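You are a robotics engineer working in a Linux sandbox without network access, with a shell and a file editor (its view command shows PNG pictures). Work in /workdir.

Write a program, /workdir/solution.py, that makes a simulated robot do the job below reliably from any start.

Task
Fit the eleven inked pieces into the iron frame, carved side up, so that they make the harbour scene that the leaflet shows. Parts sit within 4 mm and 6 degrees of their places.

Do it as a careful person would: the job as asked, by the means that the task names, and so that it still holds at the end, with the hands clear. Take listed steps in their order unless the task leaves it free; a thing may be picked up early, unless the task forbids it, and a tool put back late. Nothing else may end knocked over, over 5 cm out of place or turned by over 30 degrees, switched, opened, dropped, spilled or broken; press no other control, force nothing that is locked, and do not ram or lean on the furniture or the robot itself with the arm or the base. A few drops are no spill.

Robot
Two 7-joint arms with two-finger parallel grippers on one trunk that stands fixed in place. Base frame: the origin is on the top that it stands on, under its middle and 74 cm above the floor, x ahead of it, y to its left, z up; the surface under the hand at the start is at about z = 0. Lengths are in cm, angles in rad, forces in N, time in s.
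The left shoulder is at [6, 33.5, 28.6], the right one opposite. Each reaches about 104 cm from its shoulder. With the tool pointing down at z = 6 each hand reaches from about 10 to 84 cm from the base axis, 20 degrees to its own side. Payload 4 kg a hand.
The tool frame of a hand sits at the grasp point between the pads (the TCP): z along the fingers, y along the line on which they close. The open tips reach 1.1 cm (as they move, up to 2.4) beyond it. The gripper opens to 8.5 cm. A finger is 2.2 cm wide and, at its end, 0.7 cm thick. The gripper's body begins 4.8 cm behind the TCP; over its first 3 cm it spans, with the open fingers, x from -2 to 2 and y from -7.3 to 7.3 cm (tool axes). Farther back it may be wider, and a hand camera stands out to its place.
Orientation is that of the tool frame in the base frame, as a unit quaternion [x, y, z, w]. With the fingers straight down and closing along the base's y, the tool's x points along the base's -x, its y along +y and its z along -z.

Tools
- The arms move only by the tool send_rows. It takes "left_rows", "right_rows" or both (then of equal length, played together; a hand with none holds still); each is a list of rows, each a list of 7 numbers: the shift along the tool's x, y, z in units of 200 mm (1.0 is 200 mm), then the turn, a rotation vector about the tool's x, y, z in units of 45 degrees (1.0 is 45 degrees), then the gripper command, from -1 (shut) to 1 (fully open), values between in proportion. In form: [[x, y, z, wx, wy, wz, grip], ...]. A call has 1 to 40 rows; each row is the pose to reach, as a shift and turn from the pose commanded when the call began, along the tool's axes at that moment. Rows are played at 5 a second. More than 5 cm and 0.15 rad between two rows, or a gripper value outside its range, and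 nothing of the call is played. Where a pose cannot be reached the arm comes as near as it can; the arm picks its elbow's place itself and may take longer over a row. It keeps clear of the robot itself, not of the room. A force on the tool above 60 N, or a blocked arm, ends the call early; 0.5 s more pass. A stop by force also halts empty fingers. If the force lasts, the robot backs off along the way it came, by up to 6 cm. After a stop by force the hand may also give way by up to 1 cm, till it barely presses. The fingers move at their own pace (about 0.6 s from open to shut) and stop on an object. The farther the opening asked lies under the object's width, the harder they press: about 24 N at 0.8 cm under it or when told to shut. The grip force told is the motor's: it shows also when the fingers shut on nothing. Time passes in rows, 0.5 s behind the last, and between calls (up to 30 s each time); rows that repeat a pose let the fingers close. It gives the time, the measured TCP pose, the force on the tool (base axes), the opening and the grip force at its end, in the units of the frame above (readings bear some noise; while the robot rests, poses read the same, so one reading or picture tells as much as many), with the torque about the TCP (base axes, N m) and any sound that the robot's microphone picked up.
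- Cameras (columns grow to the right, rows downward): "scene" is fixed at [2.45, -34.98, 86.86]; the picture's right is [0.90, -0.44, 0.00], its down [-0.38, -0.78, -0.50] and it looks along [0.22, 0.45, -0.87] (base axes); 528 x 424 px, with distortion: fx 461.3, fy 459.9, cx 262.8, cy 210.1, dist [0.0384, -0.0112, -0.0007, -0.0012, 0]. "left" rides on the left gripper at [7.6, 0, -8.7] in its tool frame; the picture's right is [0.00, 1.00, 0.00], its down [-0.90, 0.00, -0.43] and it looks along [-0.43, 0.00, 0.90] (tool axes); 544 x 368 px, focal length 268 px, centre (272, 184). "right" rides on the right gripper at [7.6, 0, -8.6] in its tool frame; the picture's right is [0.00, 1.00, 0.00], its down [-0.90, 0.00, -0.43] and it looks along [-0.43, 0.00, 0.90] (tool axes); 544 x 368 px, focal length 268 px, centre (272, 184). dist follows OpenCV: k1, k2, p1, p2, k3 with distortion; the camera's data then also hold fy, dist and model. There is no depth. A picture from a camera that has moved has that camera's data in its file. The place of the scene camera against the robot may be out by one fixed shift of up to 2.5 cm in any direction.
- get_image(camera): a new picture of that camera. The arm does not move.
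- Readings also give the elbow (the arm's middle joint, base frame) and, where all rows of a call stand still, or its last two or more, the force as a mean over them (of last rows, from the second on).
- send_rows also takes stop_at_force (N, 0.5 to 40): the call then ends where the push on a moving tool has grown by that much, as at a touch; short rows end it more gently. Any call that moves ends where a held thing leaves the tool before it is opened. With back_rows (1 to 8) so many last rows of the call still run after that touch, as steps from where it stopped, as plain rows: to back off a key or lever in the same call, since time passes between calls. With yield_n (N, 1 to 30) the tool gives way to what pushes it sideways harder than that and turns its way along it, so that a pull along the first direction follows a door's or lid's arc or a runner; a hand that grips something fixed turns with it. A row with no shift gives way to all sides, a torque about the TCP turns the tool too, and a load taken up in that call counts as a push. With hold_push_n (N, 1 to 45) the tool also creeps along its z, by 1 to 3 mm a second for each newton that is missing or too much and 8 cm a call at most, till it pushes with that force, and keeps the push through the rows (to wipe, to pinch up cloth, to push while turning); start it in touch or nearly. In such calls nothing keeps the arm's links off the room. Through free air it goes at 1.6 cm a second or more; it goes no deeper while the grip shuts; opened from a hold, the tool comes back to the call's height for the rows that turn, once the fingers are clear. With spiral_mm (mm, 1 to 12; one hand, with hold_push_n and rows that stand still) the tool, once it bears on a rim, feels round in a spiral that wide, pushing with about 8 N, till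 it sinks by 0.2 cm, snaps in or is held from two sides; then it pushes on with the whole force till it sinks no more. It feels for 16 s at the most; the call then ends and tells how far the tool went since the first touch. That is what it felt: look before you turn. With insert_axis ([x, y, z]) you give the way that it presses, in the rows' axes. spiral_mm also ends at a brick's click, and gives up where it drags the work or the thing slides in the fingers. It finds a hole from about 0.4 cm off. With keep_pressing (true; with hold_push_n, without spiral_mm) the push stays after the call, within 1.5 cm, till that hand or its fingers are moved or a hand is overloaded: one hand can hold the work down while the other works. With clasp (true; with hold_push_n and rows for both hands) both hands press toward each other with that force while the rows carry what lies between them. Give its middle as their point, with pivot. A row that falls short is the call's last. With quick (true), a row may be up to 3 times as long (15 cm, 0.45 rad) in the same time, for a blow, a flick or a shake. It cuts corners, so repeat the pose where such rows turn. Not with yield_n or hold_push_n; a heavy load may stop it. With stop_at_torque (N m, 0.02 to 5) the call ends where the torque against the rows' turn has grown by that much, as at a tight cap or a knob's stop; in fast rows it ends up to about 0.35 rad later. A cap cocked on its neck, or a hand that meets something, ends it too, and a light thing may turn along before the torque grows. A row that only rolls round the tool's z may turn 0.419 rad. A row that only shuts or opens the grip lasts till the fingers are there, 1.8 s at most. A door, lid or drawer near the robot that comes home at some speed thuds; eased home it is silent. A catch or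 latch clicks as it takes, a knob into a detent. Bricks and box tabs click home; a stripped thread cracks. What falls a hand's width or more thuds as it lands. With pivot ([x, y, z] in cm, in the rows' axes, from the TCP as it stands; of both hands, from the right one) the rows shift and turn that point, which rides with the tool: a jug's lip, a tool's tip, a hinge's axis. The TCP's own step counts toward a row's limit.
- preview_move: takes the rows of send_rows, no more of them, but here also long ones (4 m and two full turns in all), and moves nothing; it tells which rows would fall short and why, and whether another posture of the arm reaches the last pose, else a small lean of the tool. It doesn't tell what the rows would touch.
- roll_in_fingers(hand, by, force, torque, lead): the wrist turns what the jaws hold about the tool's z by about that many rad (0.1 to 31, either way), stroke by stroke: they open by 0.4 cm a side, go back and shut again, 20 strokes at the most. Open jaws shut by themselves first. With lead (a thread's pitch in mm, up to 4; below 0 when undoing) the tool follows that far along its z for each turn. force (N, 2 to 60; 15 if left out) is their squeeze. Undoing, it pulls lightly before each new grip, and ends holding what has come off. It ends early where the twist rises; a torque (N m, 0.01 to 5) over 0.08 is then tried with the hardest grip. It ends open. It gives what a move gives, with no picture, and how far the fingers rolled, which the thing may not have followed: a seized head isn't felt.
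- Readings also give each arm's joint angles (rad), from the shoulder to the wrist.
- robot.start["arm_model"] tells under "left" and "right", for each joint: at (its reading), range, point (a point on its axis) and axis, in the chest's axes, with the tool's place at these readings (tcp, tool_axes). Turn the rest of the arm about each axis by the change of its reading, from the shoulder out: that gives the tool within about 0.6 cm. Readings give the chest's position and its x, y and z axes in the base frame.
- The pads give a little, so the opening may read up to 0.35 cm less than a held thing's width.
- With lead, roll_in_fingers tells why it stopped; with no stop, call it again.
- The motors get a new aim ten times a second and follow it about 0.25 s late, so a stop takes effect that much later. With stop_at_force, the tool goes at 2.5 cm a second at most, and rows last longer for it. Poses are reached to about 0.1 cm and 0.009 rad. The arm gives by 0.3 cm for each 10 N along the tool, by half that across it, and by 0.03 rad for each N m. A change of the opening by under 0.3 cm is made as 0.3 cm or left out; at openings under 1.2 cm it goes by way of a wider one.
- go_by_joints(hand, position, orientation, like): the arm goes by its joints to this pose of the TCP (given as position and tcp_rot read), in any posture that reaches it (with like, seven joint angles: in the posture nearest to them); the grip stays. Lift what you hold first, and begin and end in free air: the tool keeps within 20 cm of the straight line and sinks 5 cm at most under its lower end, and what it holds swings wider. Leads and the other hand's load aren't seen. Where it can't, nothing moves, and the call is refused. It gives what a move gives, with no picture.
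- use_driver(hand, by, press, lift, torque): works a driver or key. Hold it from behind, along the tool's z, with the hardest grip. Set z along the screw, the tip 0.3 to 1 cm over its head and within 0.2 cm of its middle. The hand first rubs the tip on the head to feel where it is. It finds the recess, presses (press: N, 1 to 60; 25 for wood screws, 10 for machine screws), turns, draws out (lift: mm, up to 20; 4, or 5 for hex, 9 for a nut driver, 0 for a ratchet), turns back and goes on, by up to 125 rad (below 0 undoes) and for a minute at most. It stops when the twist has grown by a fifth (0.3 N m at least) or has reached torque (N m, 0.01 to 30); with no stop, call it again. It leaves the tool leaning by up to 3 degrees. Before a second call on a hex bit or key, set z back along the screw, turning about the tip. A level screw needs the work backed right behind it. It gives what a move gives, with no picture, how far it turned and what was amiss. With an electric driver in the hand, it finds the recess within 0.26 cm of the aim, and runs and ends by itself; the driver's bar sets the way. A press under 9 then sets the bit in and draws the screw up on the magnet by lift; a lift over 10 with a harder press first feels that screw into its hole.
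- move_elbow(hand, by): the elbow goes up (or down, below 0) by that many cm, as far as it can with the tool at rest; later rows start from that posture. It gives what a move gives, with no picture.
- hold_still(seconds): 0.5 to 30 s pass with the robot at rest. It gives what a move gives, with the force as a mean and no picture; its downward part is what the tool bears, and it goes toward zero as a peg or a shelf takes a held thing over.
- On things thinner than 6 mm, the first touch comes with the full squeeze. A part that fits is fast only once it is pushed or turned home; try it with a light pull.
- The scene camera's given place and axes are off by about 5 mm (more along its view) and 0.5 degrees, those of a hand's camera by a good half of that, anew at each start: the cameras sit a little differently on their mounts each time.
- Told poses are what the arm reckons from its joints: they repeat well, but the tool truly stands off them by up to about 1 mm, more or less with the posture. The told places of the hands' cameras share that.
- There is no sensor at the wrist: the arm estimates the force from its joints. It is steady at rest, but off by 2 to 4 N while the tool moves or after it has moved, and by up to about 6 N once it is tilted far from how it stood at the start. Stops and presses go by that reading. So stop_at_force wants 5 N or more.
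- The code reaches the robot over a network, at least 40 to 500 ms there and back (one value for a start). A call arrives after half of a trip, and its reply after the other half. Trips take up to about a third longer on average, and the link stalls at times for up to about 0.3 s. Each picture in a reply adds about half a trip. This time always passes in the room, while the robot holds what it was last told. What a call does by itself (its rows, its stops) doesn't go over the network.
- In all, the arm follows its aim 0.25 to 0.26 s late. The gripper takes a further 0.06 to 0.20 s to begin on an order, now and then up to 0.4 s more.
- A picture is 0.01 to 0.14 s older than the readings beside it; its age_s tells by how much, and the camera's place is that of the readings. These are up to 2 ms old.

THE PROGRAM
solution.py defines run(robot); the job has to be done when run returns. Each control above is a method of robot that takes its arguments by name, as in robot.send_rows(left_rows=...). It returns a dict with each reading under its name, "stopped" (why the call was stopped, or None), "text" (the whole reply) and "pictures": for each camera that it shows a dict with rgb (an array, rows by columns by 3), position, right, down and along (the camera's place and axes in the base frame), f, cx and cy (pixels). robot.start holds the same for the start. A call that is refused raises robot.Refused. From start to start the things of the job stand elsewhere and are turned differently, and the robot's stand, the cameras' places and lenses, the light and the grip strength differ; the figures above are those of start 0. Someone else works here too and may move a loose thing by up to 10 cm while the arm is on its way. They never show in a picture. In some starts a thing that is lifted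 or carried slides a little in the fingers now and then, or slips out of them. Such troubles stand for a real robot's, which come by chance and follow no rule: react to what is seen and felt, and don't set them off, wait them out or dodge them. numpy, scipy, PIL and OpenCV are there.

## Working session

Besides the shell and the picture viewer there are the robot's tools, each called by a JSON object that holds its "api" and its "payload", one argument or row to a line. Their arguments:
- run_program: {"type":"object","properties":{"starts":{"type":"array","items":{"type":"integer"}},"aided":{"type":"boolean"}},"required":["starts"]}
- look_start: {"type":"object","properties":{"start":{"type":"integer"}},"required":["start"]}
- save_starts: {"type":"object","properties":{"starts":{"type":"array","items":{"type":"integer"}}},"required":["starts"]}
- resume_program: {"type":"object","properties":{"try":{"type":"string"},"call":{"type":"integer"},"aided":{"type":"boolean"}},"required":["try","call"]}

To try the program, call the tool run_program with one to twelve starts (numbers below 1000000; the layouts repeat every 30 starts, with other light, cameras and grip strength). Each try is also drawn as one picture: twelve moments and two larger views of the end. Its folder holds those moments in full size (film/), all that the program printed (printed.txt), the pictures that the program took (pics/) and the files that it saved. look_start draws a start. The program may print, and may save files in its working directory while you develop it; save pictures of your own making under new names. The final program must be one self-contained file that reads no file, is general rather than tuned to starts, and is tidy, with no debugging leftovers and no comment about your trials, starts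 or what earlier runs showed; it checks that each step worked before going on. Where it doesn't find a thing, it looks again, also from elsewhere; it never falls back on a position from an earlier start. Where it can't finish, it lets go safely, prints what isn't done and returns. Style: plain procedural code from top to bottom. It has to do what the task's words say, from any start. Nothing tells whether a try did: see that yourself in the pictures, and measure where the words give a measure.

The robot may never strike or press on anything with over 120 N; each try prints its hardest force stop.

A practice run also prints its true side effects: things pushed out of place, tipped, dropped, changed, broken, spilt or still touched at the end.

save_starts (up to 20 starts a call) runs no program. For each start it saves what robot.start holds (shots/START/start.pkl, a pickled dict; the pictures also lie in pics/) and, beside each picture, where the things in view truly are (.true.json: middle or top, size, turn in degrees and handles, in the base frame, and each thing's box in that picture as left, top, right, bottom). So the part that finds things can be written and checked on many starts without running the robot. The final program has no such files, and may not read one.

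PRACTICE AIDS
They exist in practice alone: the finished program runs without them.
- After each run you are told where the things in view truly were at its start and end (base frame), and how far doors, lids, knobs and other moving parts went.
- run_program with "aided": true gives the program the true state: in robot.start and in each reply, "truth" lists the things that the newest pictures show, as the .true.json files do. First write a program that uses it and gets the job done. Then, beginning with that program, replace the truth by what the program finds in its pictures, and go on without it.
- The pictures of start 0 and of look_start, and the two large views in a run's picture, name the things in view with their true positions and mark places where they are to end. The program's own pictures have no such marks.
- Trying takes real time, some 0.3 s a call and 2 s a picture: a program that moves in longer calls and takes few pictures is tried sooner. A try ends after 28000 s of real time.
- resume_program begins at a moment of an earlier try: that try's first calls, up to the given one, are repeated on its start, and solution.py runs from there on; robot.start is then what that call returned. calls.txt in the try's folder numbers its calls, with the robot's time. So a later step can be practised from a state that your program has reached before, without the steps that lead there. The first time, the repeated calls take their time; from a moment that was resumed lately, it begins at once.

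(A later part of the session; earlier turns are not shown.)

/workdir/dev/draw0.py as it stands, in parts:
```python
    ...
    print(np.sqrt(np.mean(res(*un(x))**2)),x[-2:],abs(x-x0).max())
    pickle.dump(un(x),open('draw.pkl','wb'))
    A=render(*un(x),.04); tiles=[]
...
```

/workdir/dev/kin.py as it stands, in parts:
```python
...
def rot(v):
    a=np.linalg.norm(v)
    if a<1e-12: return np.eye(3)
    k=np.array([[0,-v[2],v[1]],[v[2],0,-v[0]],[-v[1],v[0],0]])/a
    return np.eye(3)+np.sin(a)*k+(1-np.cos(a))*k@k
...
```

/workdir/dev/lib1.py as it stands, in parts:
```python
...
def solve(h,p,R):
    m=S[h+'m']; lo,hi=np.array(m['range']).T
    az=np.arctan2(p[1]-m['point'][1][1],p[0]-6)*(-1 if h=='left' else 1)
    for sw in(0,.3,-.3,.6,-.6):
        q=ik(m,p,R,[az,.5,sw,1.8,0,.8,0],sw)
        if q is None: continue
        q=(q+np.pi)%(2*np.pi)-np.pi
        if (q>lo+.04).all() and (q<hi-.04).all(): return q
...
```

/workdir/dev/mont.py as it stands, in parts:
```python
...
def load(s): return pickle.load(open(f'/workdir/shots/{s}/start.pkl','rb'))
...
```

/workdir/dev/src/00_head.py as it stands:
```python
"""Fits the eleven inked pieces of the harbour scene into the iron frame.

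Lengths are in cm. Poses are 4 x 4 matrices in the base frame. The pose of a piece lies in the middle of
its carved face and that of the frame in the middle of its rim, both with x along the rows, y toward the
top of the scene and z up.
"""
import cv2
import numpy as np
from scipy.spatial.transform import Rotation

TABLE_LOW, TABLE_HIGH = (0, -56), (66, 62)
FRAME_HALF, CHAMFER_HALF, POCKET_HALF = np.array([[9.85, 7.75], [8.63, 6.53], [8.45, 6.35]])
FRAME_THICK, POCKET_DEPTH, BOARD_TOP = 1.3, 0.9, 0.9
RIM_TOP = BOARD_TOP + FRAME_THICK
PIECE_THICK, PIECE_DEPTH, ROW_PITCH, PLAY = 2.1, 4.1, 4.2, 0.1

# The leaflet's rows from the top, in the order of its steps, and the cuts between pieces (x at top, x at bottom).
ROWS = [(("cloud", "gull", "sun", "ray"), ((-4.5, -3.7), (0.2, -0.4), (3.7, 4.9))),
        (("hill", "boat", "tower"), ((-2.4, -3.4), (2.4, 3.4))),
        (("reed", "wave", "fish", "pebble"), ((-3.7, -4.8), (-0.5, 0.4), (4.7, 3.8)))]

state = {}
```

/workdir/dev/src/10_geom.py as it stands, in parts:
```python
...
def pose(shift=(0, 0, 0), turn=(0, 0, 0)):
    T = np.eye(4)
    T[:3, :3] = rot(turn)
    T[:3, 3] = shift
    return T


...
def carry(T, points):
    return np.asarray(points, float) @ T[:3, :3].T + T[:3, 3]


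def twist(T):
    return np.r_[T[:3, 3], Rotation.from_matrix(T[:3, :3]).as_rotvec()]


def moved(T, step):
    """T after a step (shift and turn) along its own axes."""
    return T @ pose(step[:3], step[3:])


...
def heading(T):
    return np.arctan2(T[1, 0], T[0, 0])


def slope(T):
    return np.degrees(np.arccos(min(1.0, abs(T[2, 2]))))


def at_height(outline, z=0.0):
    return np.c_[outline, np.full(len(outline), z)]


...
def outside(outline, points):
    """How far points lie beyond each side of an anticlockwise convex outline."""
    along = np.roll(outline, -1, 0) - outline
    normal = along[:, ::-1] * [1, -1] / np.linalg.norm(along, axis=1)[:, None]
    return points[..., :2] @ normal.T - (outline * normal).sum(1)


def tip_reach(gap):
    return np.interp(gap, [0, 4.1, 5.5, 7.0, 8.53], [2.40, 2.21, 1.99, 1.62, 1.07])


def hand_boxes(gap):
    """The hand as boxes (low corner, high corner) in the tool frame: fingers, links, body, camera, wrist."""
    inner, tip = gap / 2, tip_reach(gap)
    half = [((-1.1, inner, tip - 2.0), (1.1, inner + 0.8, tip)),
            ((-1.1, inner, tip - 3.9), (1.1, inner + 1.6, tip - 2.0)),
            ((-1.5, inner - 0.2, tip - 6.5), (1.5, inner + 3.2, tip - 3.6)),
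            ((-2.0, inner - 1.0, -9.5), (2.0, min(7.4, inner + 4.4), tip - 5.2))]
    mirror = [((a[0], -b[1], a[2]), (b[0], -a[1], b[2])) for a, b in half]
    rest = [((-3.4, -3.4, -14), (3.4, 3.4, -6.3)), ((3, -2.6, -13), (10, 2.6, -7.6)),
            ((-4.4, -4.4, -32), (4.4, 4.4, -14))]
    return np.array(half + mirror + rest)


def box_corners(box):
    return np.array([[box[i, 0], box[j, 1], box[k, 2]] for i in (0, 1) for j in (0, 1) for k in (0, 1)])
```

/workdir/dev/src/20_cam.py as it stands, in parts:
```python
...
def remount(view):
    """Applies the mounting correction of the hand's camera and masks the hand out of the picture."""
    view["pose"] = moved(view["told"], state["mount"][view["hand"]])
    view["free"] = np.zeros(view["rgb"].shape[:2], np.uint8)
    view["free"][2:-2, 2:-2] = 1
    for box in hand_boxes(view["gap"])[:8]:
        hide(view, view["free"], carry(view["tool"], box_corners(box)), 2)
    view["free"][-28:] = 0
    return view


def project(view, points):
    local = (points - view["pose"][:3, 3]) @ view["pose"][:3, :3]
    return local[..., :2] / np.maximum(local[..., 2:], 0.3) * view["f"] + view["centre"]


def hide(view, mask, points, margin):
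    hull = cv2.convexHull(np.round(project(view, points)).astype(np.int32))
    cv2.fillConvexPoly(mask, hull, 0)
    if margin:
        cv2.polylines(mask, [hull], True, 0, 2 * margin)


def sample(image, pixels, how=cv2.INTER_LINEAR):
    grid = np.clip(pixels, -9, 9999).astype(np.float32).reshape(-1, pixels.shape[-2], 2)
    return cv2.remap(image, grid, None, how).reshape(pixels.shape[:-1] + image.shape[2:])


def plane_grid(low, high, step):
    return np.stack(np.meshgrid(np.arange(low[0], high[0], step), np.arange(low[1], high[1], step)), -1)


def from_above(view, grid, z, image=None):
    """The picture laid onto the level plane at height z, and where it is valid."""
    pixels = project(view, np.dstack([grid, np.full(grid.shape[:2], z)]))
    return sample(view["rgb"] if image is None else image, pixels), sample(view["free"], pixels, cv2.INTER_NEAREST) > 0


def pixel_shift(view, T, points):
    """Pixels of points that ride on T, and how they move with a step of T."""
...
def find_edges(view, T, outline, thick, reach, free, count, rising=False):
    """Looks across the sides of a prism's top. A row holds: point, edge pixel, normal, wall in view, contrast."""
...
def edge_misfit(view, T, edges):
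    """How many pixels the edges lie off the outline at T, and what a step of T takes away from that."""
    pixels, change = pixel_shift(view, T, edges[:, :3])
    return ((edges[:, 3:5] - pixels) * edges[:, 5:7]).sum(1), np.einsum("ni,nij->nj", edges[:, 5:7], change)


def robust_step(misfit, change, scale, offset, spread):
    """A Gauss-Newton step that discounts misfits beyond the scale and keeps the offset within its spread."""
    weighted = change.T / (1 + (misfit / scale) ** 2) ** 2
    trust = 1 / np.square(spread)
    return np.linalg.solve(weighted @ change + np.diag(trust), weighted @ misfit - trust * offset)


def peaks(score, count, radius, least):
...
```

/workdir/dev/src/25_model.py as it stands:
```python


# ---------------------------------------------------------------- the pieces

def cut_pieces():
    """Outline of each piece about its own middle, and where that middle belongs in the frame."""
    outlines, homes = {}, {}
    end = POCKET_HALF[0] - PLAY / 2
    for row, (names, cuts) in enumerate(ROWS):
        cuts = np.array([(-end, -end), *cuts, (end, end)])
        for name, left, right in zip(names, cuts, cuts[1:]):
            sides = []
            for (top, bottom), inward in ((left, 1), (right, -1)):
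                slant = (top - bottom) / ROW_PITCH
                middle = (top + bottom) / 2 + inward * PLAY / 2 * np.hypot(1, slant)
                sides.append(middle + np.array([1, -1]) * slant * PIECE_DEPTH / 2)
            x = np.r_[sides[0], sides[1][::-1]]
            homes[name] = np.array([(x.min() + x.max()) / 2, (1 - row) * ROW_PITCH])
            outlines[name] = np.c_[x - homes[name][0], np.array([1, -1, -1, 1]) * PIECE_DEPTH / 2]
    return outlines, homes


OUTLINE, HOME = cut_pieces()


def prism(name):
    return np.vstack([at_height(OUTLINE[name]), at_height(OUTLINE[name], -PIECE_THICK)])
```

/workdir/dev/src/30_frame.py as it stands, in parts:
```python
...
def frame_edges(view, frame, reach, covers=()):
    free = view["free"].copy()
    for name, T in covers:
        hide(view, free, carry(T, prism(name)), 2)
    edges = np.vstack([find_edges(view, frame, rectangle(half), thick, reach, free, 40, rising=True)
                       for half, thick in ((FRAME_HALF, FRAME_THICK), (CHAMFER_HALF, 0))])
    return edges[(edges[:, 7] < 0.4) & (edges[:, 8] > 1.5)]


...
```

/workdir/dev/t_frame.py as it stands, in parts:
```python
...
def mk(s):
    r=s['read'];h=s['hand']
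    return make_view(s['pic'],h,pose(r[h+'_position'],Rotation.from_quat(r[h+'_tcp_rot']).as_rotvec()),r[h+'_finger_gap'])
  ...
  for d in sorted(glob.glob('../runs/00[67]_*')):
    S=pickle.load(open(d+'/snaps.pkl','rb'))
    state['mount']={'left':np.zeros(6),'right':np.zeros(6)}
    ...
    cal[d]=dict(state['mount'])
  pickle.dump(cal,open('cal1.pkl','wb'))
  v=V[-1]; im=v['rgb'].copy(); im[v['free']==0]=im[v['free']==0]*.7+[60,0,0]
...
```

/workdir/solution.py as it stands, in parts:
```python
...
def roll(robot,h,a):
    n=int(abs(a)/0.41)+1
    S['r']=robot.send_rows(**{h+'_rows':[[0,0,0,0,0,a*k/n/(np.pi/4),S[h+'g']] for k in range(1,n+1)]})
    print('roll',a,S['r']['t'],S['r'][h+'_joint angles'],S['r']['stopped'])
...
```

View /workdir/dev/a.png

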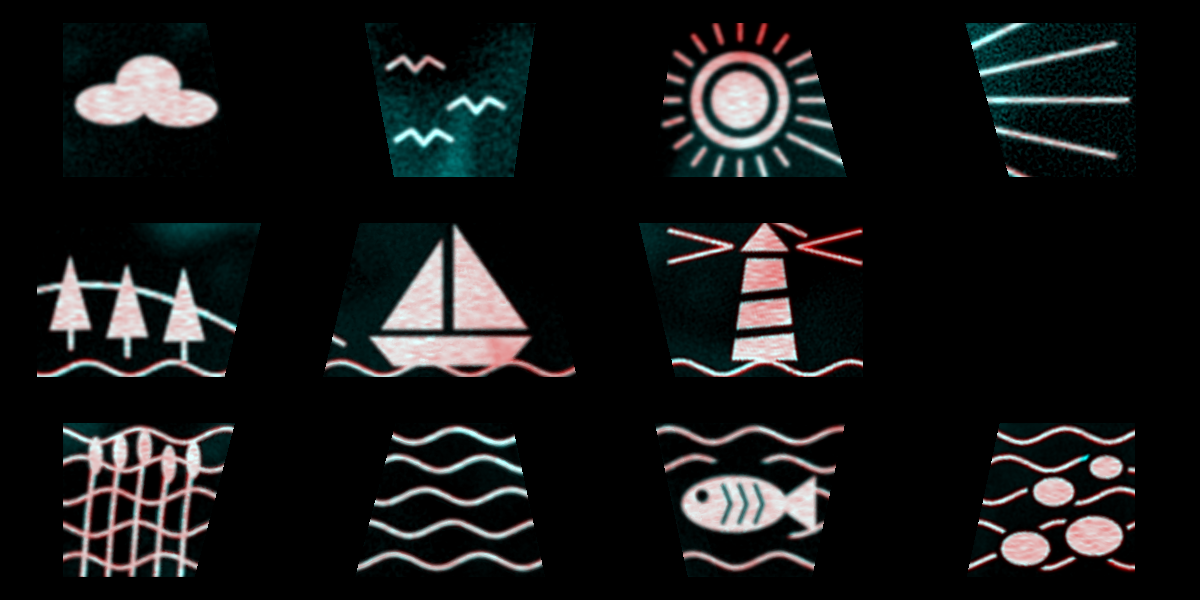

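```bash
cd /workdir/dev; cat > emit.py <<'E'
import pickle,numpy as np,textwrap,itertools
D,g=pickle.load(open('draw.pkl','rb'))
f=lambda p:'('+', '.join(('%.2f'%v).rstrip('0').rstrip('.').replace('-0','-0') if abs(v)>=.005 else '0' for v in p)+')'
o='\n# The carved picture, drawn in this order: waves (a crest), ovals (middle, half axes), the sun\'s short rays\n# (middle, from, to), lines and patches (corners). "ink" marks are left standing.\n'
o+='WAVE_HEIGHT, WAVE_LENGTH = %.3f, %.3f\nPICTURE = [\n'%tuple(g)
for k,grp in itertools.groupby(D,key=lambda d:d[0]):
    line='    ("%s", ['%k; items=[f(p) for _,p in grp]
    for i,it in enumerate(items):
        it+=', ' if i<len(items)-1 else ']),'
        if len(line+it.rstrip())>120: o+=line.rstrip()+'\n'; line=' '*8
        line+=it
    o+=line+'\n'
o=o.rstrip(',\n')+']\n'
open('src/01_picture.py','w').write(o+'\nstate = {}\n')
E
python emit.py; python - <<'E'
s=open('src/00_head.py').read()
s=s.replace('\nstate = {}\n','''
# Colour of each ink, as red, green and blue.
INK = dict(cloud=(53, 89, 117), gull=(127, 73, 83), sun=(115, 64, 30), ray=(157, 127, 40), hill=(42, 81, 42),
           boat=(126, 46, 40), tower=(62, 42, 76), reed=(62, 40, 24), wave=(42, 62, 98), fish=(30, 82, 82),
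           pebble=(43, 43, 47))
''').replace('import cv2\n','from functools import lru_cache\n\nimport cv2\n')
open('src/00_head.py','w').write(s)
E
cat src/01_picture.py
cat >> src/25_model.py <<'E'


def draw_picture():
    """The carved picture at 100 pixels a cm: 1 where it is cut away, 0 where it is inked."""
    image = np.zeros((1320, 1740), np.uint8)
    circle = np.array([(np.cos(a), np.sin(a)) for a in np.radians(np.arange(0, 360, 6))])
    across = np.arange(-8.6, 8.7, 0.1)
    for kind, marks in PICTURE:
        shade = 0 if kind.startswith("ink") else 255
        for mark in map(np.array, marks):
            if kind == "wave":
                paths = [np.c_[across, mark[1] + WAVE_HEIGHT * np.cos((across - mark[0]) * 2 * np.pi / WAVE_LENGTH)]]
            elif kind == "rays":
                paths = [mark[:2] + np.outer(mark[2:], way) for way in circle[9:52:3]]
            else:
                paths = [mark[:2] + circle * mark[2:] if kind.endswith("oval") else mark.reshape(-1, 2)]
            paths = [np.round((path * 100 + [870, 660]) * 16).astype(np.int32) for path in paths]
            if kind.endswith(("oval", "patch")):
                cv2.fillPoly(image, paths, shade, cv2.LINE_AA, 4)
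            else:
                cv2.polylines(image, paths, False, shade, 11 if shade else 7, cv2.LINE_AA, 4)
    return cv2.GaussianBlur(image.astype(np.float32) / 255, (0, 0), 3.5)


CARVING = draw_picture()


def face(name, grid):
    """The carving at these points of a piece, and how far inside its outline they lie."""
    return sample(CARVING, (grid + HOME[name]) * 100 + [870, 660]), -outside(OUTLINE[name], grid).max(-1)
E
cat > src/35_pieces.py <<'E'


# ---------------------------------------------------------------- finding the pieces

def blurred(image, sigma):
    return cv2.GaussianBlur(image.astype(np.float32), (0, 0), sigma, borderType=cv2.BORDER_CONSTANT)


def pattern(image, mask, fine, coarse):
    """The image's detail within the mask, freed of shading."""
    near, far = (blurred(image * mask, sigma) / (blurred(mask, sigma) + 1e-4) for sigma in (fine, coarse))
    return near / (far + 1e-3) - 1


def fit_piece(view, name, guess, spread=LOOSE, blurs=(0.2, 0.12, 0.05), covers=()):
    """Pose of a piece near the guess from its carving and outline, and how well the carving matches (up to 1)."""
    pixel = np.linalg.norm(guess[:3, 3] - view["pose"][:3, 3]) / view["f"]
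    step = 0.05 if pixel < 0.07 else 0.1
    grid = plane_grid(OUTLINE[name].min(0), OUTLINE[name].max(0), step)
    points = at_height(grid.reshape(-1, 2))
    carving, inside = face(name, grid)
    carving = cv2.GaussianBlur(carving, (0, 0), 0.6 * pixel / step) + 0.6
    channel = np.ascontiguousarray(view["rgb"][..., np.argmin(INK[name])])
    free = uncovered(view, covers)
    T, match = guess, 0.0
    for blur in blurs:
        reach = max(1.5, 1.5 * blur / pixel)
        for _ in range(5):
            pixels, change = pixel_shift(view, T, points)
            pixels = pixels.reshape(grid.shape)
            mask = (inside > 0.1 + blur) & (sample(free, pixels, cv2.INTER_NEAREST) > 0)
            if mask.sum() < 0.4 * (inside > 0.1 + blur).sum() or carry(inv(T), view["pose"][:3, 3])[2] < 3:
                return guess, 0.0
            wanted, seen = (pattern(image, mask, blur / step, 0.6 / step) for image in (carving, sample(channel, pixels)))
            wanted, seen = ((image - image[mask].mean()) / (image[mask].std() + 1e-6) for image in (wanted, seen))
            match = float(np.mean((wanted * seen)[mask]))
            rise = np.dstack(np.gradient((wanted + seen) / 2, step)[::-1])[mask]
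            change = change[mask.ravel()]
            by_step = np.einsum("ni,nij->nj", rise, np.linalg.solve(change[:, :, :2], change))
            weight = pixel / np.sqrt(np.mean(rise ** 2) * 2)
            weight /= pixel * pixel
            edges = find_edges(view, T, OUTLINE[name], PIECE_THICK, reach, free, 24)
            edges = edges[((edges[:, 7] < 0.5) | (edges[:, 7] > reach + 2)) & (edges[:, 8] > 5)]
            off_edge, by_edge = edge_misfit(view, T, edges)
            share = np.r_[np.full(mask.sum(), 300 / mask.sum()), np.where(edges[:, 7] < 0.5, 1, 0.3)]
            T = moved(T, robust_step(np.r_[(wanted - seen)[mask] * weight, off_edge], np.vstack([by_step * weight, by_edge]),
                                     np.r_[np.full(mask.sum(), 2 * weight), np.full(len(edges), 0.6 * reach)],
                                     twist(inv(guess) @ T), spread, share))
    return T, match


def chroma(rgb):
    logs = np.log(np.asarray(rgb, np.float32) + 8)
    return logs - logs.mean(-1, keepdims=True)


def piece_candidates(view, name, height=BOARD_TOP + PIECE_THICK - 0.3):
    """Level poses at which the view looks somewhat like the piece, as (score, pose), best first."""
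    step, eye = 0.18, view["pose"][:3, 3]
    grid = plane_grid(np.maximum(eye[:2] - eye[2], TABLE_LOW), np.minimum(eye[:2] + eye[2], TABLE_HIGH), step)
    flat, valid = from_above(view, grid, height, cv2.GaussianBlur(view["rgb"], (0, 0), 0.45 * step * view["f"] / eye[2]))
    inked = np.exp(-np.sum((chroma(flat) - chroma(INK[name])) ** 2, 2) / 0.15) * valid
    detail = pattern(flat[..., np.argmin(INK[name])], valid, 0.7, 2.5) * valid
    detail /= np.sqrt(blurred(detail ** 2, 7)) + 0.03
    local = plane_grid((-4.32, -4.32), (4.4, 4.4), step)
    angles, scores = np.radians(np.arange(0, 360, 10)), []
    for angle in angles:
        carving, inside = face(name, local @ rot((0, 0, angle))[:2, :2])
        on, around = inside > 0, (inside < -0.1) & (inside > -0.9)
        marks = pattern(carving + 0.6, on, 0.8, 2.5) * (inside > 0.25)
        marks = (marks - marks.sum() * on / on.sum()) / np.sqrt(np.sum(marks ** 2) * on.sum())
        ink = on * (1 - carving)
        shape = ink / ink.sum() - 0.6 * around / around.sum()
        scores.append(sum(cv2.filter2D(field.astype(np.float32), -1, kernel.astype(np.float32), borderType=cv2.BORDER_CONSTANT)
                          for field, kernel in ((detail, marks), (inked, shape))))
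    scores, found = np.array(scores), []
    for (row, column), _ in peaks(scores.max(0), 3, 14, 0.4):
        close = scores[:, max(row - 4, 0):row + 5, max(column - 4, 0):column + 5]
        by_angle = close.max((1, 2))
        tops = np.flatnonzero((by_angle >= np.roll(by_angle, 1)) & (by_angle >= np.roll(by_angle, -1)))
        for k in sorted(tops, key=lambda k: -by_angle[k])[:3]:
            spot = np.add(np.unravel_index(close[k].argmax(), close[k].shape), (max(row - 4, 0), max(column - 4, 0)))
            found.append((float(by_angle[k]), pose((*grid[tuple(spot)], height), (0, 0, angles[k]))))
    return sorted(found, key=lambda item: -item[0])
E
python - <<'E'
s=open('src/35_pieces.py').read()
s=s.replace('''            weight = pixel / np.sqrt(np.mean(rise ** 2) * 2)
            weight /= pixel * pixel
''','''            weight = 1 / (pixel * np.sqrt(2 * np.mean(rise ** 2)))
''')
open('src/35_pieces.py','w').write(s)
s=open('src/20_cam.py').read()
s=s.replace('def robust_step(misfit, change, scale, offset, spread):','def robust_step(misfit, change, scale, offset, spread, share=1.0):').replace('weighted = change.T / (1','weighted = change.T * share / (1')
s=s.replace('def sample(image','''def uncovered(view, covers):
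    """Where the picture shows neither the hand nor these pieces, given as (name, pose)."""
    free = view["free"].copy()
    for name, T in covers:
        hide(view, free, carry(T, prism(name)), 2)
    return free


def sample(image''')
open('src/20_cam.py','w').write(s)
s=open('src/30_frame.py').read()
s=s.replace('''    free = view["free"].copy()
    for name, T in covers:
        hide(view, free, carry(T, prism(name)), 2)
''','''    free = uncovered(view, covers)
''')
open('src/30_frame.py','w').write(s)
s=open('src/00_head.py').read()
s+='''
# How far a pose may lie off its guess, in cm and rad along its own axes.
LOOSE = (1, 1, 0.6, 0.2, 0.2, 0.5)
'''
open('src/00_head.py','w').write(s)
E
cat > t_p1.py <<'E'
from t_frame import *
out=pickle.load(open('rect.pkl','rb')); rng=np.random.default_rng(0)
for n,L in out.items():
    E=[];t=time.time()
    for x in L:
        T,m=fit_piece(x['view'],n,moved(x['T'],rng.normal(size=6)*[.12,.12,.1,.05,.05,.05])); tr=x['tr']
        c=carry(T,[0,0,-1.05]); e=find_edges(x['view'],T,OUTLINE[n],2.1,2,x['view']['free'],24)
        E.append([*(T[:2,3]-x['T'][:2,3]),T[2,3]-(tr['foot_top_z'][1] if tr['tilt']==0 else x['T'][2,3]),slope(T)-tr['tilt'],(np.degrees(heading(T))-tr['yaw']+180)%360-180,m])
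    E=np.array(E); print(n,'mean',E.mean(0).round(2),'sd',E.std(0).round(2),'min',E[:,5].min().round(2),round((time.time()-t)/len(L),2))
E
python t_p1.py
```

```text
# The carved picture, drawn in this order: waves (a crest), ovals (middle, half axes), the sun's short rays
# (middle, from, to), lines and patches (corners). "ink" marks are left standing.
WAVE_HEIGHT, WAVE_LENGTH = 0.173, 2.132
PICTURE = [
    ("wave", [(-0.59, -1.72), (-2.03, -2.59), (-1.37, -3.3), (-2.81, -4.11), (-2.14, -4.92), (-1.45, -5.72)]),
    ("ink oval", [(1.84, -4.27, 1.89, 1.09), (7.43, -3.4, 0.63, 0.48), (6.2, -4, 0.66, 0.48), (5.5, -5.41, 0.77, 0.56),
        (7.22, -5.1, 0.84, 0.67)]),
    ("oval", [(7.51, -3.39, 0.41, 0.28), (6.2, -4, 0.52, 0.35), (5.49, -5.42, 0.61, 0.42), (7.21, -5.1, 0.71, 0.49),
        (1.71, -4.3, 1.31, 0.7), (-7.01, 4.09, 0.91, 0.51), (-6.09, 4.64, 0.8, 0.66), (-5.29, 3.99, 0.93, 0.46),
        (1.99, 4.2, 1.22, 1.21), (-7.42, -3.09, 0.17, 0.48), (-6.8, -2.99, 0.19, 0.43), (-6.2, -2.89, 0.18, 0.44),
        (-5.59, -3.3, 0.18, 0.48), (-4.98, -3.2, 0.18, 0.47)]),
    ("ink oval", [(2, 4.2, 0.95, 0.94), (0.91, -4.1, 0.14, 0.15)]),
    ("oval", [(1.99, 4.2, 0.71, 0.72)]),
    ("rays", [(2, 4.2, 1.52, 1.98)]),
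    ("line", [(-3.71, 5, -3.32, 5.26, -3.02, 4.94, -2.71, 5.25, -2.33, 5.03),
        (-2.18, 4, -1.8, 4.25, -1.49, 3.9, -1.19, 4.24, -0.82, 4.03),
        (-3.5, 3.19, -3.11, 3.44, -2.8, 3.1, -2.5, 3.43, -2.1, 3.2), (3.49, 4.2, 8, 4.2), (3.43, 4.66, 7.68, 5.61),
        (3.44, 3.74, 7.67, 2.8), (3.22, 5.09, 5.8, 6.37), (3.22, 3.3, 6.79, 1.61),
        (-8.4, 0.2, -7.65, 0.36, -6.63, 0.38, -5.59, 0.23, -4.82, -0.02, -4.11, -0.28, -2.65, -1.1),
        (-7.38, -0.67, -7.38, -1.22), (-5.98, -0.83, -5.97, -1.41), (-4.56, -0.92, -4.55, -1.52),
        (3.41, 1.74, 4.96, 1.34, 3.41, 0.95), (8.18, 1.73, 6.61, 1.33, 8.18, 0.92), (-7.74, -6.13, -7.47, -3.19),
        (-7.13, -6.12, -6.86, -3.11), (-6.52, -6.1, -6.24, -3.03), (-5.92, -6.13, -5.65, -3.36),
        (-5.31, -6.13, -5.05, -3.28)]),
    ("patch", [(-7.4, 1.11, -7.91, -0.76, -6.87, -0.73), (-5.99, 0.9, -6.5, -0.95, -5.46, -0.92),
        (-4.56, 0.81, -5.07, -1.04, -4.04, -1.01), (-0.2, 1.53, -0.18, -0.74, -1.72, -0.73),
        (0.1, 1.89, 1.94, -0.71, 0.09, -0.73), (-2.03, -0.92, 2.04, -0.91, 1.43, -1.62, -1.42, -1.65),
        (5.78, 1.97, 5.14, 1.22, 6.39, 1.21), (5.32, 1.03, 6.22, 1.02, 6.32, 0.31, 5.19, 0.18),
        (5.17, -0.08, 6.37, 0.05, 6.46, -0.62, 5.07, -0.72), (5.04, -0.99, 6.49, -0.83, 6.59, -1.5, 4.94, -1.51),
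        (2.73, -4.31, 3.74, -3.59, 3.74, -5.04)]),
    ("ink line", [(1.43, -3.84, 1.62, -4.3, 1.42, -4.78), (1.83, -3.82, 2.02, -4.31, 1.83, -4.77),
        (2.23, -3.82, 2.42, -4.3, 2.23, -4.77)])]

state = {}
cloud mean [ 0.    0.01  0.07  2.43 -0.08  0.96] sd [0.01 0.01 0.03 1.9  0.54 0.04] min 0.91 0.08
gull mean [-0.01  0.04  0.01  1.42 -0.09  0.78] sd [0.03 0.02 0.13 0.46 0.24 0.16] min 0.6 0.07
sun mean [-0.    0.    0.08  0.51 -0.39  0.94] sd [0.02 0.02 0.02 0.13 0.05 0.04] min 0.87 0.08
ray mean [ 0.   -0.    0.04  1.05  0.25  0.96] sd [0.01 0.02 0.01 0.48 0.13 0.03] min 0.93 0.08
hill mean [ 0.    0.    0.08  0.63 -0.36  0.97] sd [0.03 0.03 0.04 0.08 0.26 0.01] min 0.95 0.09
boat mean [ 0.    0.01  0.1   0.78 -0.04  0.96] sd [0.02 0.03 0.05 0.47 0.32 0.02] min 0.89 0.1
tower mean [0.05 0.   0.02 1.08 0.57 0.96] sd [0.04 0.04 0.05 0.51 0.19 0.02] min 0.92 0.09
reed mean [0.01 0.02 0.04 0.61 0.1  0.94] sd [0.04 0.04 0.05 0.39 0.25 0.03] min 0.9 0.07
wave mean [-0.01  0.02  0.07  0.89  0.16  0.98] sd [0.02 0.03 0.09 1.36 0.33 0.01] min 0.95 0.08
fish mean [-0.01  0.01  0.05  1.08  0.41  0.89] sd [0.01 0.03 0.04 0.9  1.61 0.27] min 0.0 0.07
pebble mean [ 0.   -0.    0.03  0.67 -0.41  0.98] sd [0.02 0.02 0.05 0.41 0.04 0.01] min 0.96 0.07
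```

```bash
cd /workdir/dev; sed -i 's|blur / step, 0.6 / step)|blur / step, (2 * blur + 0.15) / step)|' src/35_pieces.py
cat >> src/35_pieces.py <<'E'


def is_lying(T):
    return 1.6 < T[2, 3] < 5.8 and slope(T) < 45


def search_piece(views, name):
    """Pose of a piece that shows in one of the views, or None."""
    found = sorted(((score, T, view) for view in views for score, T in piece_candidates(view, name)), key=lambda item: -item[0])
    leans = [(0.3, 0), (-0.3, 0), (0, 0.3), (0, -0.3)]
    tries = [(item, (0, 0)) for item in found[:12]] + [(item, lean) for item in found[:4] for lean in leans]
    best, best_match = None, 0.7
    for (_, guess, view), lean in tries:
        T, match = fit_piece(view, name, moved(guess, (0, 0, 0, *lean, 0)))
        if match > best_match and is_lying(T):
            best, best_match = T, match
        if best_match > 0.88:
            break
    return best, best_match
E
cat > t_p2.py <<'E'
from t_frame import *
cal=pickle.load(open('cal1.pkl','rb'))
for d in list(cal)[1:]:
    S=[s for s in pickle.load(open(d+'/snaps.pkl','rb')) if s['tag']=='survey']; state['mount']=cal[d]
    V=[mk(s) for s in S]; tr={t['name'].replace(' piece',''):t for s in S for t in s['truth']}; t=time.time(); print(d)
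    for n in OUTLINE:
        T,m=search_piece(V,n)
        if T is None or n not in tr: print('   ',n,'MISSING',T is None,tr.get(n)); continue
        e=carry(T,[0,0,-1.05])-tr[n]['centre']
        print('   %s %.1f %.1f t%.0f y%.0f m%.2f;'%(n,np.hypot(*e[:2]),e[2],slope(T)-tr[n]['tilt'],(np.degrees(heading(T))-tr[n]['yaw']+180)%360-180,m),end='')
    print(round(time.time()-t))
E
python t_p1.py; python t_p2.py
```

```text
cloud mean [-0.    0.01  0.07  0.86 -0.02  0.97] sd [0.01 0.01 0.04 0.4  0.14 0.02] min 0.93 0.09
gull mean [-0.01  0.01  0.11  1.01  0.09  0.91] sd [0.02 0.02 0.06 0.36 0.09 0.07] min 0.8 0.08
sun mean [-0.    0.    0.09  0.5  -0.39  0.97] sd [0.02 0.03 0.02 0.14 0.05 0.02] min 0.93 0.09
ray mean [ 0.   -0.    0.04  1.06  0.27  0.98] sd [0.01 0.02 0.01 0.47 0.13 0.01] min 0.97 0.08
hill mean [ 0.   -0.    0.09  0.53 -0.35  0.98] sd [0.03 0.03 0.04 0.13 0.28 0.01] min 0.96 0.1
boat mean [ 0.    0.    0.1   0.79 -0.06  0.97] sd [0.02 0.03 0.06 0.44 0.33 0.01] min 0.93 0.11
tower mean [ 0.05 -0.    0.02  1.05  0.58  0.96] sd [0.04 0.04 0.05 0.47 0.18 0.01] min 0.95 0.1
reed mean [0.01 0.02 0.04 0.58 0.11 0.96] sd [0.04 0.04 0.04 0.29 0.26 0.01] min 0.94 0.08
wave mean [-0.01  0.02  0.07  0.89  0.16  0.98] sd [0.03 0.03 0.09 1.35 0.33 0.01] min 0.96 0.08
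fish mean [-0.01  0.01  0.06  1.21  0.42  0.89] sd [0.01 0.03 0.04 0.89 1.61 0.27] min 0.0 0.07
pebble mean [ 0.    0.    0.03  0.67 -0.44  0.97] sd [0.01 0.02 0.04 0.29 0.08 0.01] min 0.96 0.08
../runs/007_start13
   cloud 0.0 -0.1 t1 y-0 m0.93;   gull 0.2 0.2 t0 y0 m0.93;   sun 0.1 0.2 t0 y1 m0.92;   ray 0.2 -0.3 t1 y0 m0.94;   hill 0.3 -0.1 t1 y1 m0.98;   boat 0.1 0.1 t0 y0 m0.97;   tower 0.1 -0.2 t2 y1 m0.96;   reed 0.1 -0.3 t2 y0 m0.96;   wave 0.1 -0.0 t1 y0 m0.98;   fish 0.1 0.1 t1 y-1 m0.97;   pebble 0.0 -0.2 t1 y-1 m0.98;36
../runs/007_start19
   cloud 0.2 -0.0 t1 y-0 m0.96;   gull 0.3 0.4 t1 y-0 m0.96;   sun 0.2 0.3 t1 y-0 m0.96;   ray 0.1 -0.0 t3 y1 m0.80;   hill 0.0 -0.0 t1 y-1 m0.95;   boat 0.1 -0.0 t2 y-0 m0.94;   tower 0.2 -0.2 t4 y0 m0.97;   reed 0.1 -0.1 t1 y-0 m0.97;   wave 0.4 0.8 t3 y1 m0.90;   fish 0.2 0.3 t1 y-1 m0.97;   pebble 0.1 -0.1 t0 y-0 m0.94;37
../runs/007_start26
   cloud 0.3 -0.4 t1 y-0 m0.97;   gull 0.2 0.0 t-1 y0 m0.93;   sun 0.1 0.1 t0 y-0 m0.91;   ray 0.2 -0.1 t5 y0 m0.87;   hill 0.0 0.2 t-0 y-1 m0.96;   boat 0.2 -0.2 t0 y0 m0.96;   tower 0.1 -0.1 t1 y0 m0.96;   reed 0.2 -0.3 t0 y1 m0.95;   wave 0.2 -0.2 t1 y-0 m0.96;   fish 0.0 -0.1 t1 y0 m0.94;   pebble 0.0 -0.1 t4 y-0 m0.97;37
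../runs/007_start3
   cloud 0.3 -0.3 t0 y-0 m0.96;   gull 0.2 -0.4 t3 y-0 m0.93;   sun 0.1 0.1 t0 y0 m0.94;   ray 0.2 -0.2 t2 y-0 m0.94;   hill 0.3 -0.4 t3 y0 m0.96;   boat 0.1 -0.1 t1 y-1 m0.95;   tower 0.3 -0.6 t1 y0 m0.96;   reed 0.1 -0.1 t0 y-0 m0.93;   wave 0.4 -0.2 t-0 y0 m0.96;   fish 0.1 0.1 t1 y-1 m0.95;   pebble 0.3 -0.2 t1 y-0 m0.96;35
../runs/007_start5
   cloud 0.1 0.5 t3 y-0 m0.94;   gull 0.3 -0.1 t2 y-0 m0.95;   sun 0.0 0.3 t0 y-1 m0.96;   ray 0.2 -0.2 t1 y0 m0.88;   hill 0.2 -0.1 t0 y-1 m0.97;   boat 0.1 0.2 t3 y-0 m0.95;   tower 0.1 -0.4 t0 y-0 m0.94;   reed 0.1 -0.0 t4 y0 m0.97;   wave 0.2 0.1 t4 y-0 m0.93;   fish 0.1 0.1 t2 y-0 m0.91;   pebble 0.2 0.1 t2 y-1 m0.94;34
../runs/007_start7
   cloud 0.0 -0.2 t2 y1 m0.98;   gull 0.1 -0.0 t-0 y-0 m0.96;   sun 0.1 -0.1 t0 y-0 m0.97;   ray 0.2 -0.2 t1 y-0 m0.95;   hill 0.2 -0.1 t1 y0 m0.98;   boat 0.1 0.0 t1 y0 m0.98;   tower 0.1 -0.2 t1 y0 m0.97;   reed 0.1 -0.2 t1 y0 m0.97;   wave 0.1 -0.1 t0 y0 m0.99;   fish 0.2 -0.2 t1 y-0 m0.96;   pebble 0.1 -0.2 t2 y-0 m0.97;34
```

```bash
cd /workdir/dev
cat > t_h.py <<'E'
from t_frame import *
cal=pickle.load(open('cal1.pkl','rb')); d='../runs/006_start0'; state['mount']=cal[d]
S=[s for s in pickle.load(open(d+'/snaps.pkl','rb')) if s['tag']=='fingers']
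ims=[]
print([(s['hand'],s['read'][s['hand']+'_finger_gap']) for s in S])
for s in S[:4]:
    v=mk(s); im=cv2.resize((v['rgb']/255)**.6*255,None,fx=1.5,fy=1.5).astype('uint8')[:,:,::-1].copy()
    for k,b in enumerate(hand_boxes(v['gap'])[:4]):
        cv2.polylines(im,[cv2.convexHull(((project(v,carry(v['tool'],box_corners(b)))+.5)*1.5).astype(np.int32))],True,[(0,255,0),(0,255,255),(255,255,0),(255,0,255)][k])
    ims.append(im[220:])
while len(ims)<4: ims.append(ims[0]*0)
cv2.imwrite('a.png',np.vstack([np.hstack(ims[:2]),np.hstack(ims[2:])]))
E
python t_h.py
```

```text
[('left', 8.53), ('left', 5.51), ('left', 4.11), ('left', 0.0)]
```

View /workdir/dev/a.png

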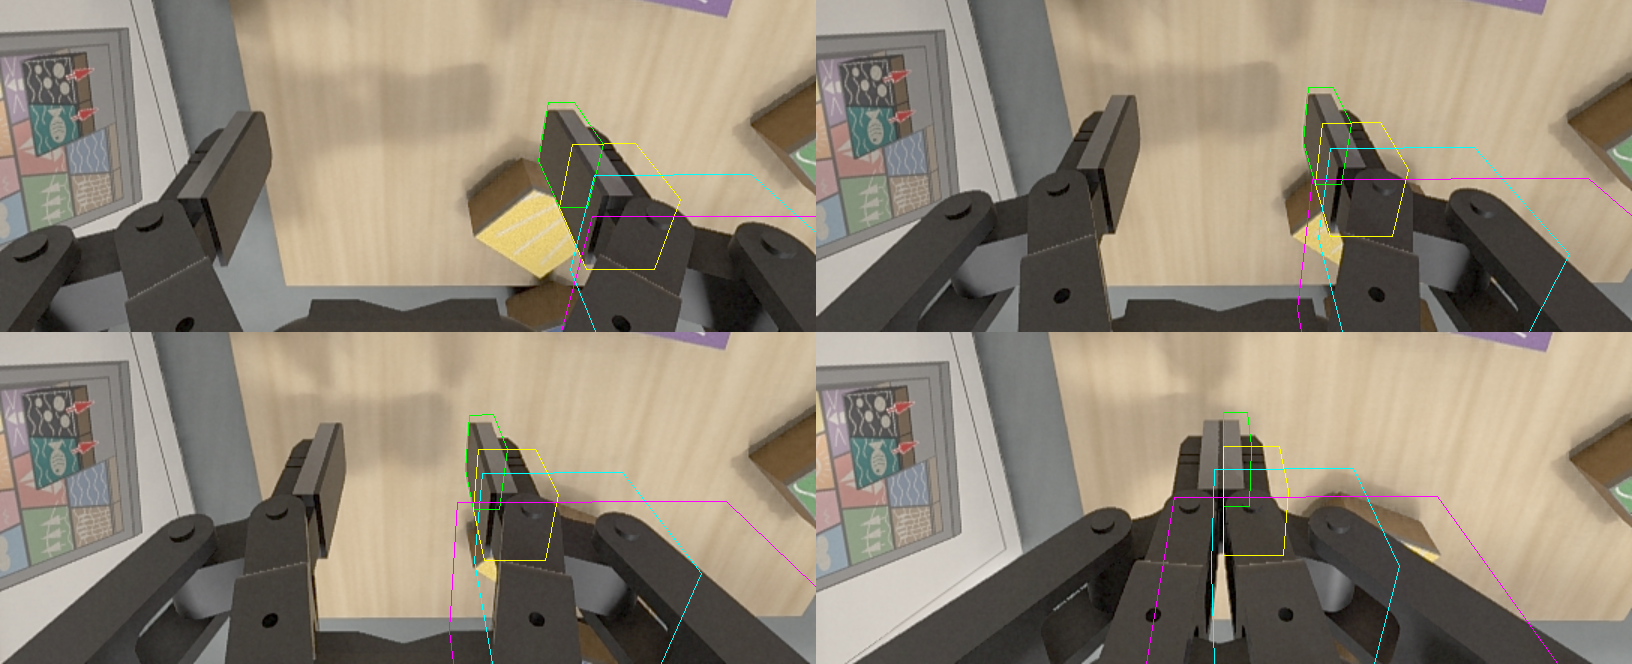

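View /workdir/dev/hands.png

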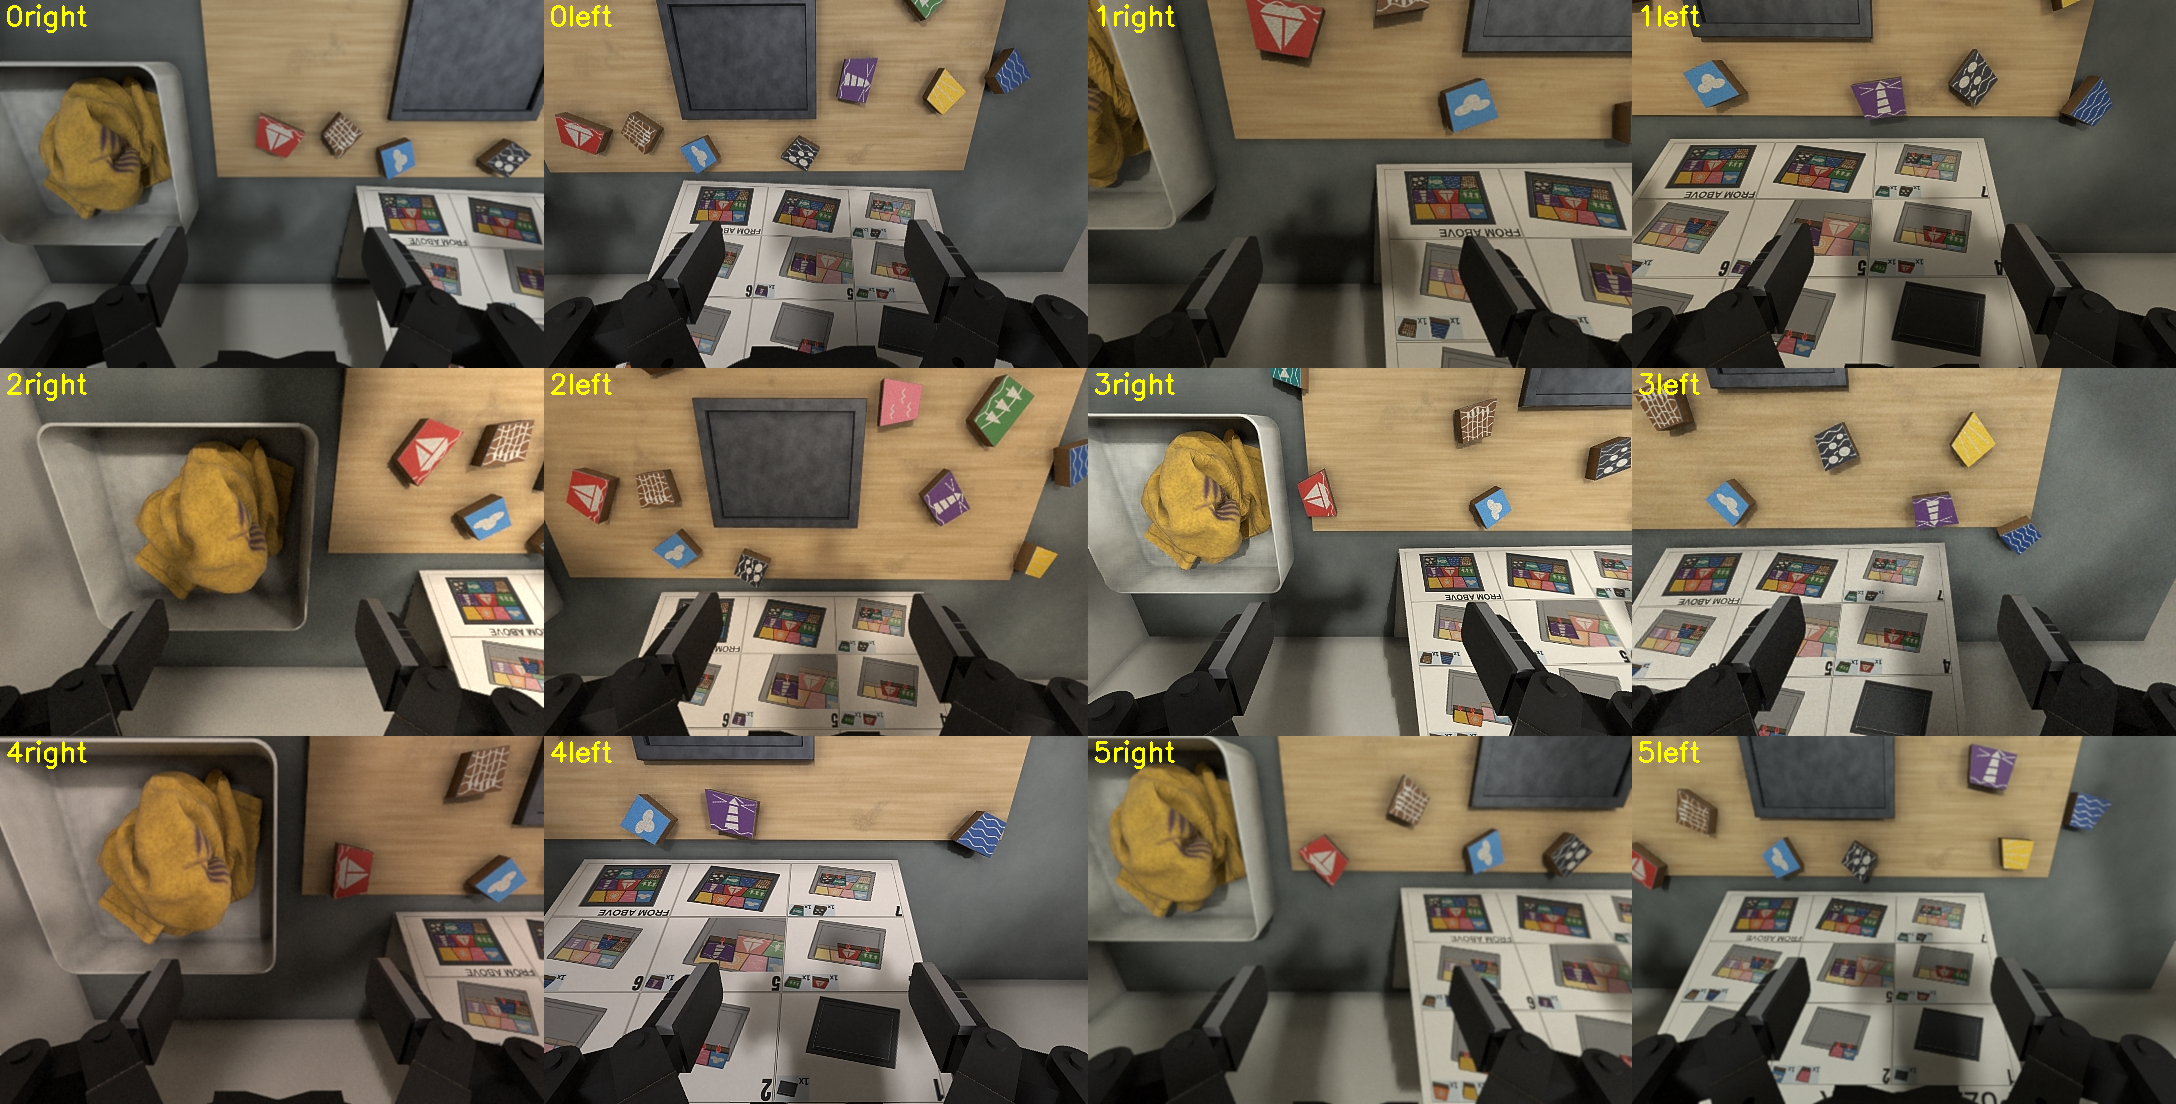

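```bash
cd /workdir/dev; python - <<'E'
s=open('src/10_geom.py').read()
a=s.index('def hand_boxes')
s=s[:a]+'''def hand_parts(gap):
    """The hand as convex prisms, each an array of corners in the tool frame: first the fingers, then the rest."""
    y, z = gap / 2, tip_reach(gap)
    finger = [(1.1, [(y, z), (y + 0.75, z), (y + 0.75, z - 3.7), (y, z - 3.7)]),
              (0.8, [(y + 0.7, z - 0.7), (y + 1.25, z - 1.0), (y + 2.0, z - 4.4), (y + 0.7, z - 4.4)]),
              (1.7, [(y + 0.5, z - 4.1), (y + 1.8, z - 4.1), (2.4, -9), (0.5, -9)]),
              (1.4, [(y + 1.5, z - 4.7), (y + 3.9, z - 4.7), (7.3, -8.5), (2, -9)])]
    slabs = [(-half, half, np.multiply(shape, (side, 1))) for half, shape in finger for side in (1, -1)]
    for back, front, half, low, high in ((-3.6, 3.6, 3.8, -15, -7), (3, 10, 2.6, -13, -7.4), (-4.6, 7.5, 4.6, -25, -15)):
        slabs.append((back, front, [(half, high), (half, low), (-half, low), (-half, high)]))
    return [np.array([(x, *corner) for x in (back, front) for corner in shape]) for back, front, shape in slabs]
'''
open('src/10_geom.py','w').write(s)
s=open('src/20_cam.py').read()
s=s.replace('''    for box in hand_boxes(view["gap"])[:8]:
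        hide(view, view["free"], carry(view["tool"], box_corners(box)), 2)
    view["free"][-28:] = 0
''','''    for part in hand_parts(view["gap"])[:9]:
        hide(view, view["free"], carry(view["tool"], part), 2)
''')
open('src/20_cam.py','w').write(s)
s=open('t_h.py').read()
s=s.replace("hand_boxes(v['gap'])[:4]","hand_parts(v['gap'])[:9]").replace("box_corners(b)","b").replace("(255,0,255)][k]","(255,0,255),(0,0,255)][k//2]")
open('t_h.py','w').write(s)
E
python t_h.py; cp a.png b.png
cat > src/40_room.py <<'E'


# ---------------------------------------------------------------- what stands around

def tall_points(view, others):
    """Edge points of the view that other views place well above the pieces, by a sweep over heights."""
    def texture(v):
        grey = np.log(v["rgb"].mean(2) + 15)
        return cv2.GaussianBlur(grey, (0, 0), 1.1) - cv2.GaussianBlur(grey, (0, 0), 3.5)

    def local(image):
        return cv2.blur(image, (7, 7))

    pixels = plane_grid((0, 0), view["free"].shape[::-1], 2)
    rays = np.dstack([(pixels - view["centre"]) / view["f"], np.ones(pixels.shape[:2])]) @ view["pose"][:3, :3].T
    eye, own = view["pose"][:3, 3], texture(view)[::2, ::2]
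    textures = [texture(other) for other in others]
    heights, scores = np.arange(-1, 21, 0.3), []
    for height in heights:
        points = eye + rays * (height - eye[2]) / np.minimum(rays[..., 2:], -0.1)
        matches = []
        for other, image in zip(others, textures):
            there = project(other, points)
            seen, free = sample(image, there), local(sample(other["free"], there, cv2.INTER_NEAREST).astype(np.float32))
            match = local(own * seen) / np.sqrt(local(own * own) * local(seen * seen) + 1e-9)
            matches.append(np.where(free > 0.99, match, np.nan))
        scores.append(matches)
    return heights, np.array(scores), rays, eye, np.sqrt(local(own * own)) * (local(view["free"][::2, ::2].astype(np.float32)) > 0.99)
E
cat > t_r.py <<'E'
from t_frame import *
import warnings; warnings.simplefilter('ignore')
cal=pickle.load(open('cal1.pkl','rb')); tiles=[]
for d in list(cal)[1:]:
    S=[s for s in pickle.load(open(d+'/snaps.pkl','rb')) if s['tag']=='survey']; state['mount']=cal[d]
    V=[mk(s) for s in S]; t=time.time(); P=[]
    for v in V:
        o=sorted([w for w in V if np.linalg.norm(w['pose'][:3,3]-v['pose'][:3,3])>5],key=lambda w:np.linalg.norm(w['pose'][:3,3]-v['pose'][:3,3]))[:3]
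        h,sc,rays,eye,en=tall_points(v,o)
        sc=np.nan_to_num(sc,nan=-1); top=np.sort(sc,1)[:,::-1]
        s=top[:,0]; k=s.argmax(0); best=s.max(0); z=h[k]
        rival=np.where(np.abs(h[:,None,None]-z)>1.5,s,-1).max(0)
        ground=s[h<4.5].max(0); second=np.take_along_axis(top[:,1],k[None],0)[0]
        ok=(best>.85)&(en>.015)&(z>4.5)&(ground<best-.25)&(ground>-.9)&(rival<best-.1)&((second>.6)|(second==-1))
        ok=cv2.morphologyEx(ok.astype('uint8'),cv2.MORPH_OPEN,np.ones((3,3)))>0
        P.append((eye+rays*((z-eye[2])/rays[...,2])[...,None])[ok])
    P=np.vstack(P); im=np.zeros((70*5,125*5,3),np.uint8)
    g=plane_grid((-2,-60),(68,65),.2); acc=0;cnt=0
    for v in V: f,m=from_above(v,g,1); acc=acc+f*m[...,None]; cnt=cnt+m[...,None]
    im=(acc/np.maximum(cnt,1)*.7).astype('uint8')[:,:,::-1].copy()
    col=cv2.applyColorMap((P[:,2]/21*255).astype('uint8')[None],cv2.COLORMAP_JET)[0]
    ij=((P[:,:2]-[-2,-60])*5).astype(int); m=(ij>=0).all(1)&(ij<[350,625]).all(1); im[ij[m,1],ij[m,0]]=col[m]
    tiles.append(im.transpose(1,0,2)[::-1,::-1]); print(d,len(P),round(time.time()-t))
cv2.imwrite('a.png',np.vstack([np.hstack(tiles[:3]),np.hstack(tiles[3:])]))
E
python t_r.py
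```

```text
[('left', 8.53), ('left', 5.51), ('left', 4.11), ('left', 0.0)]Traceback (most recent call last):
  File "/workdir/dev/t_r.py", line 9, in <module>
    h,sc,rays,eye,en=tall_points(v,o)
                     ^^^^^^^^^^^
NameError: name 'tall_points' is not defined
```

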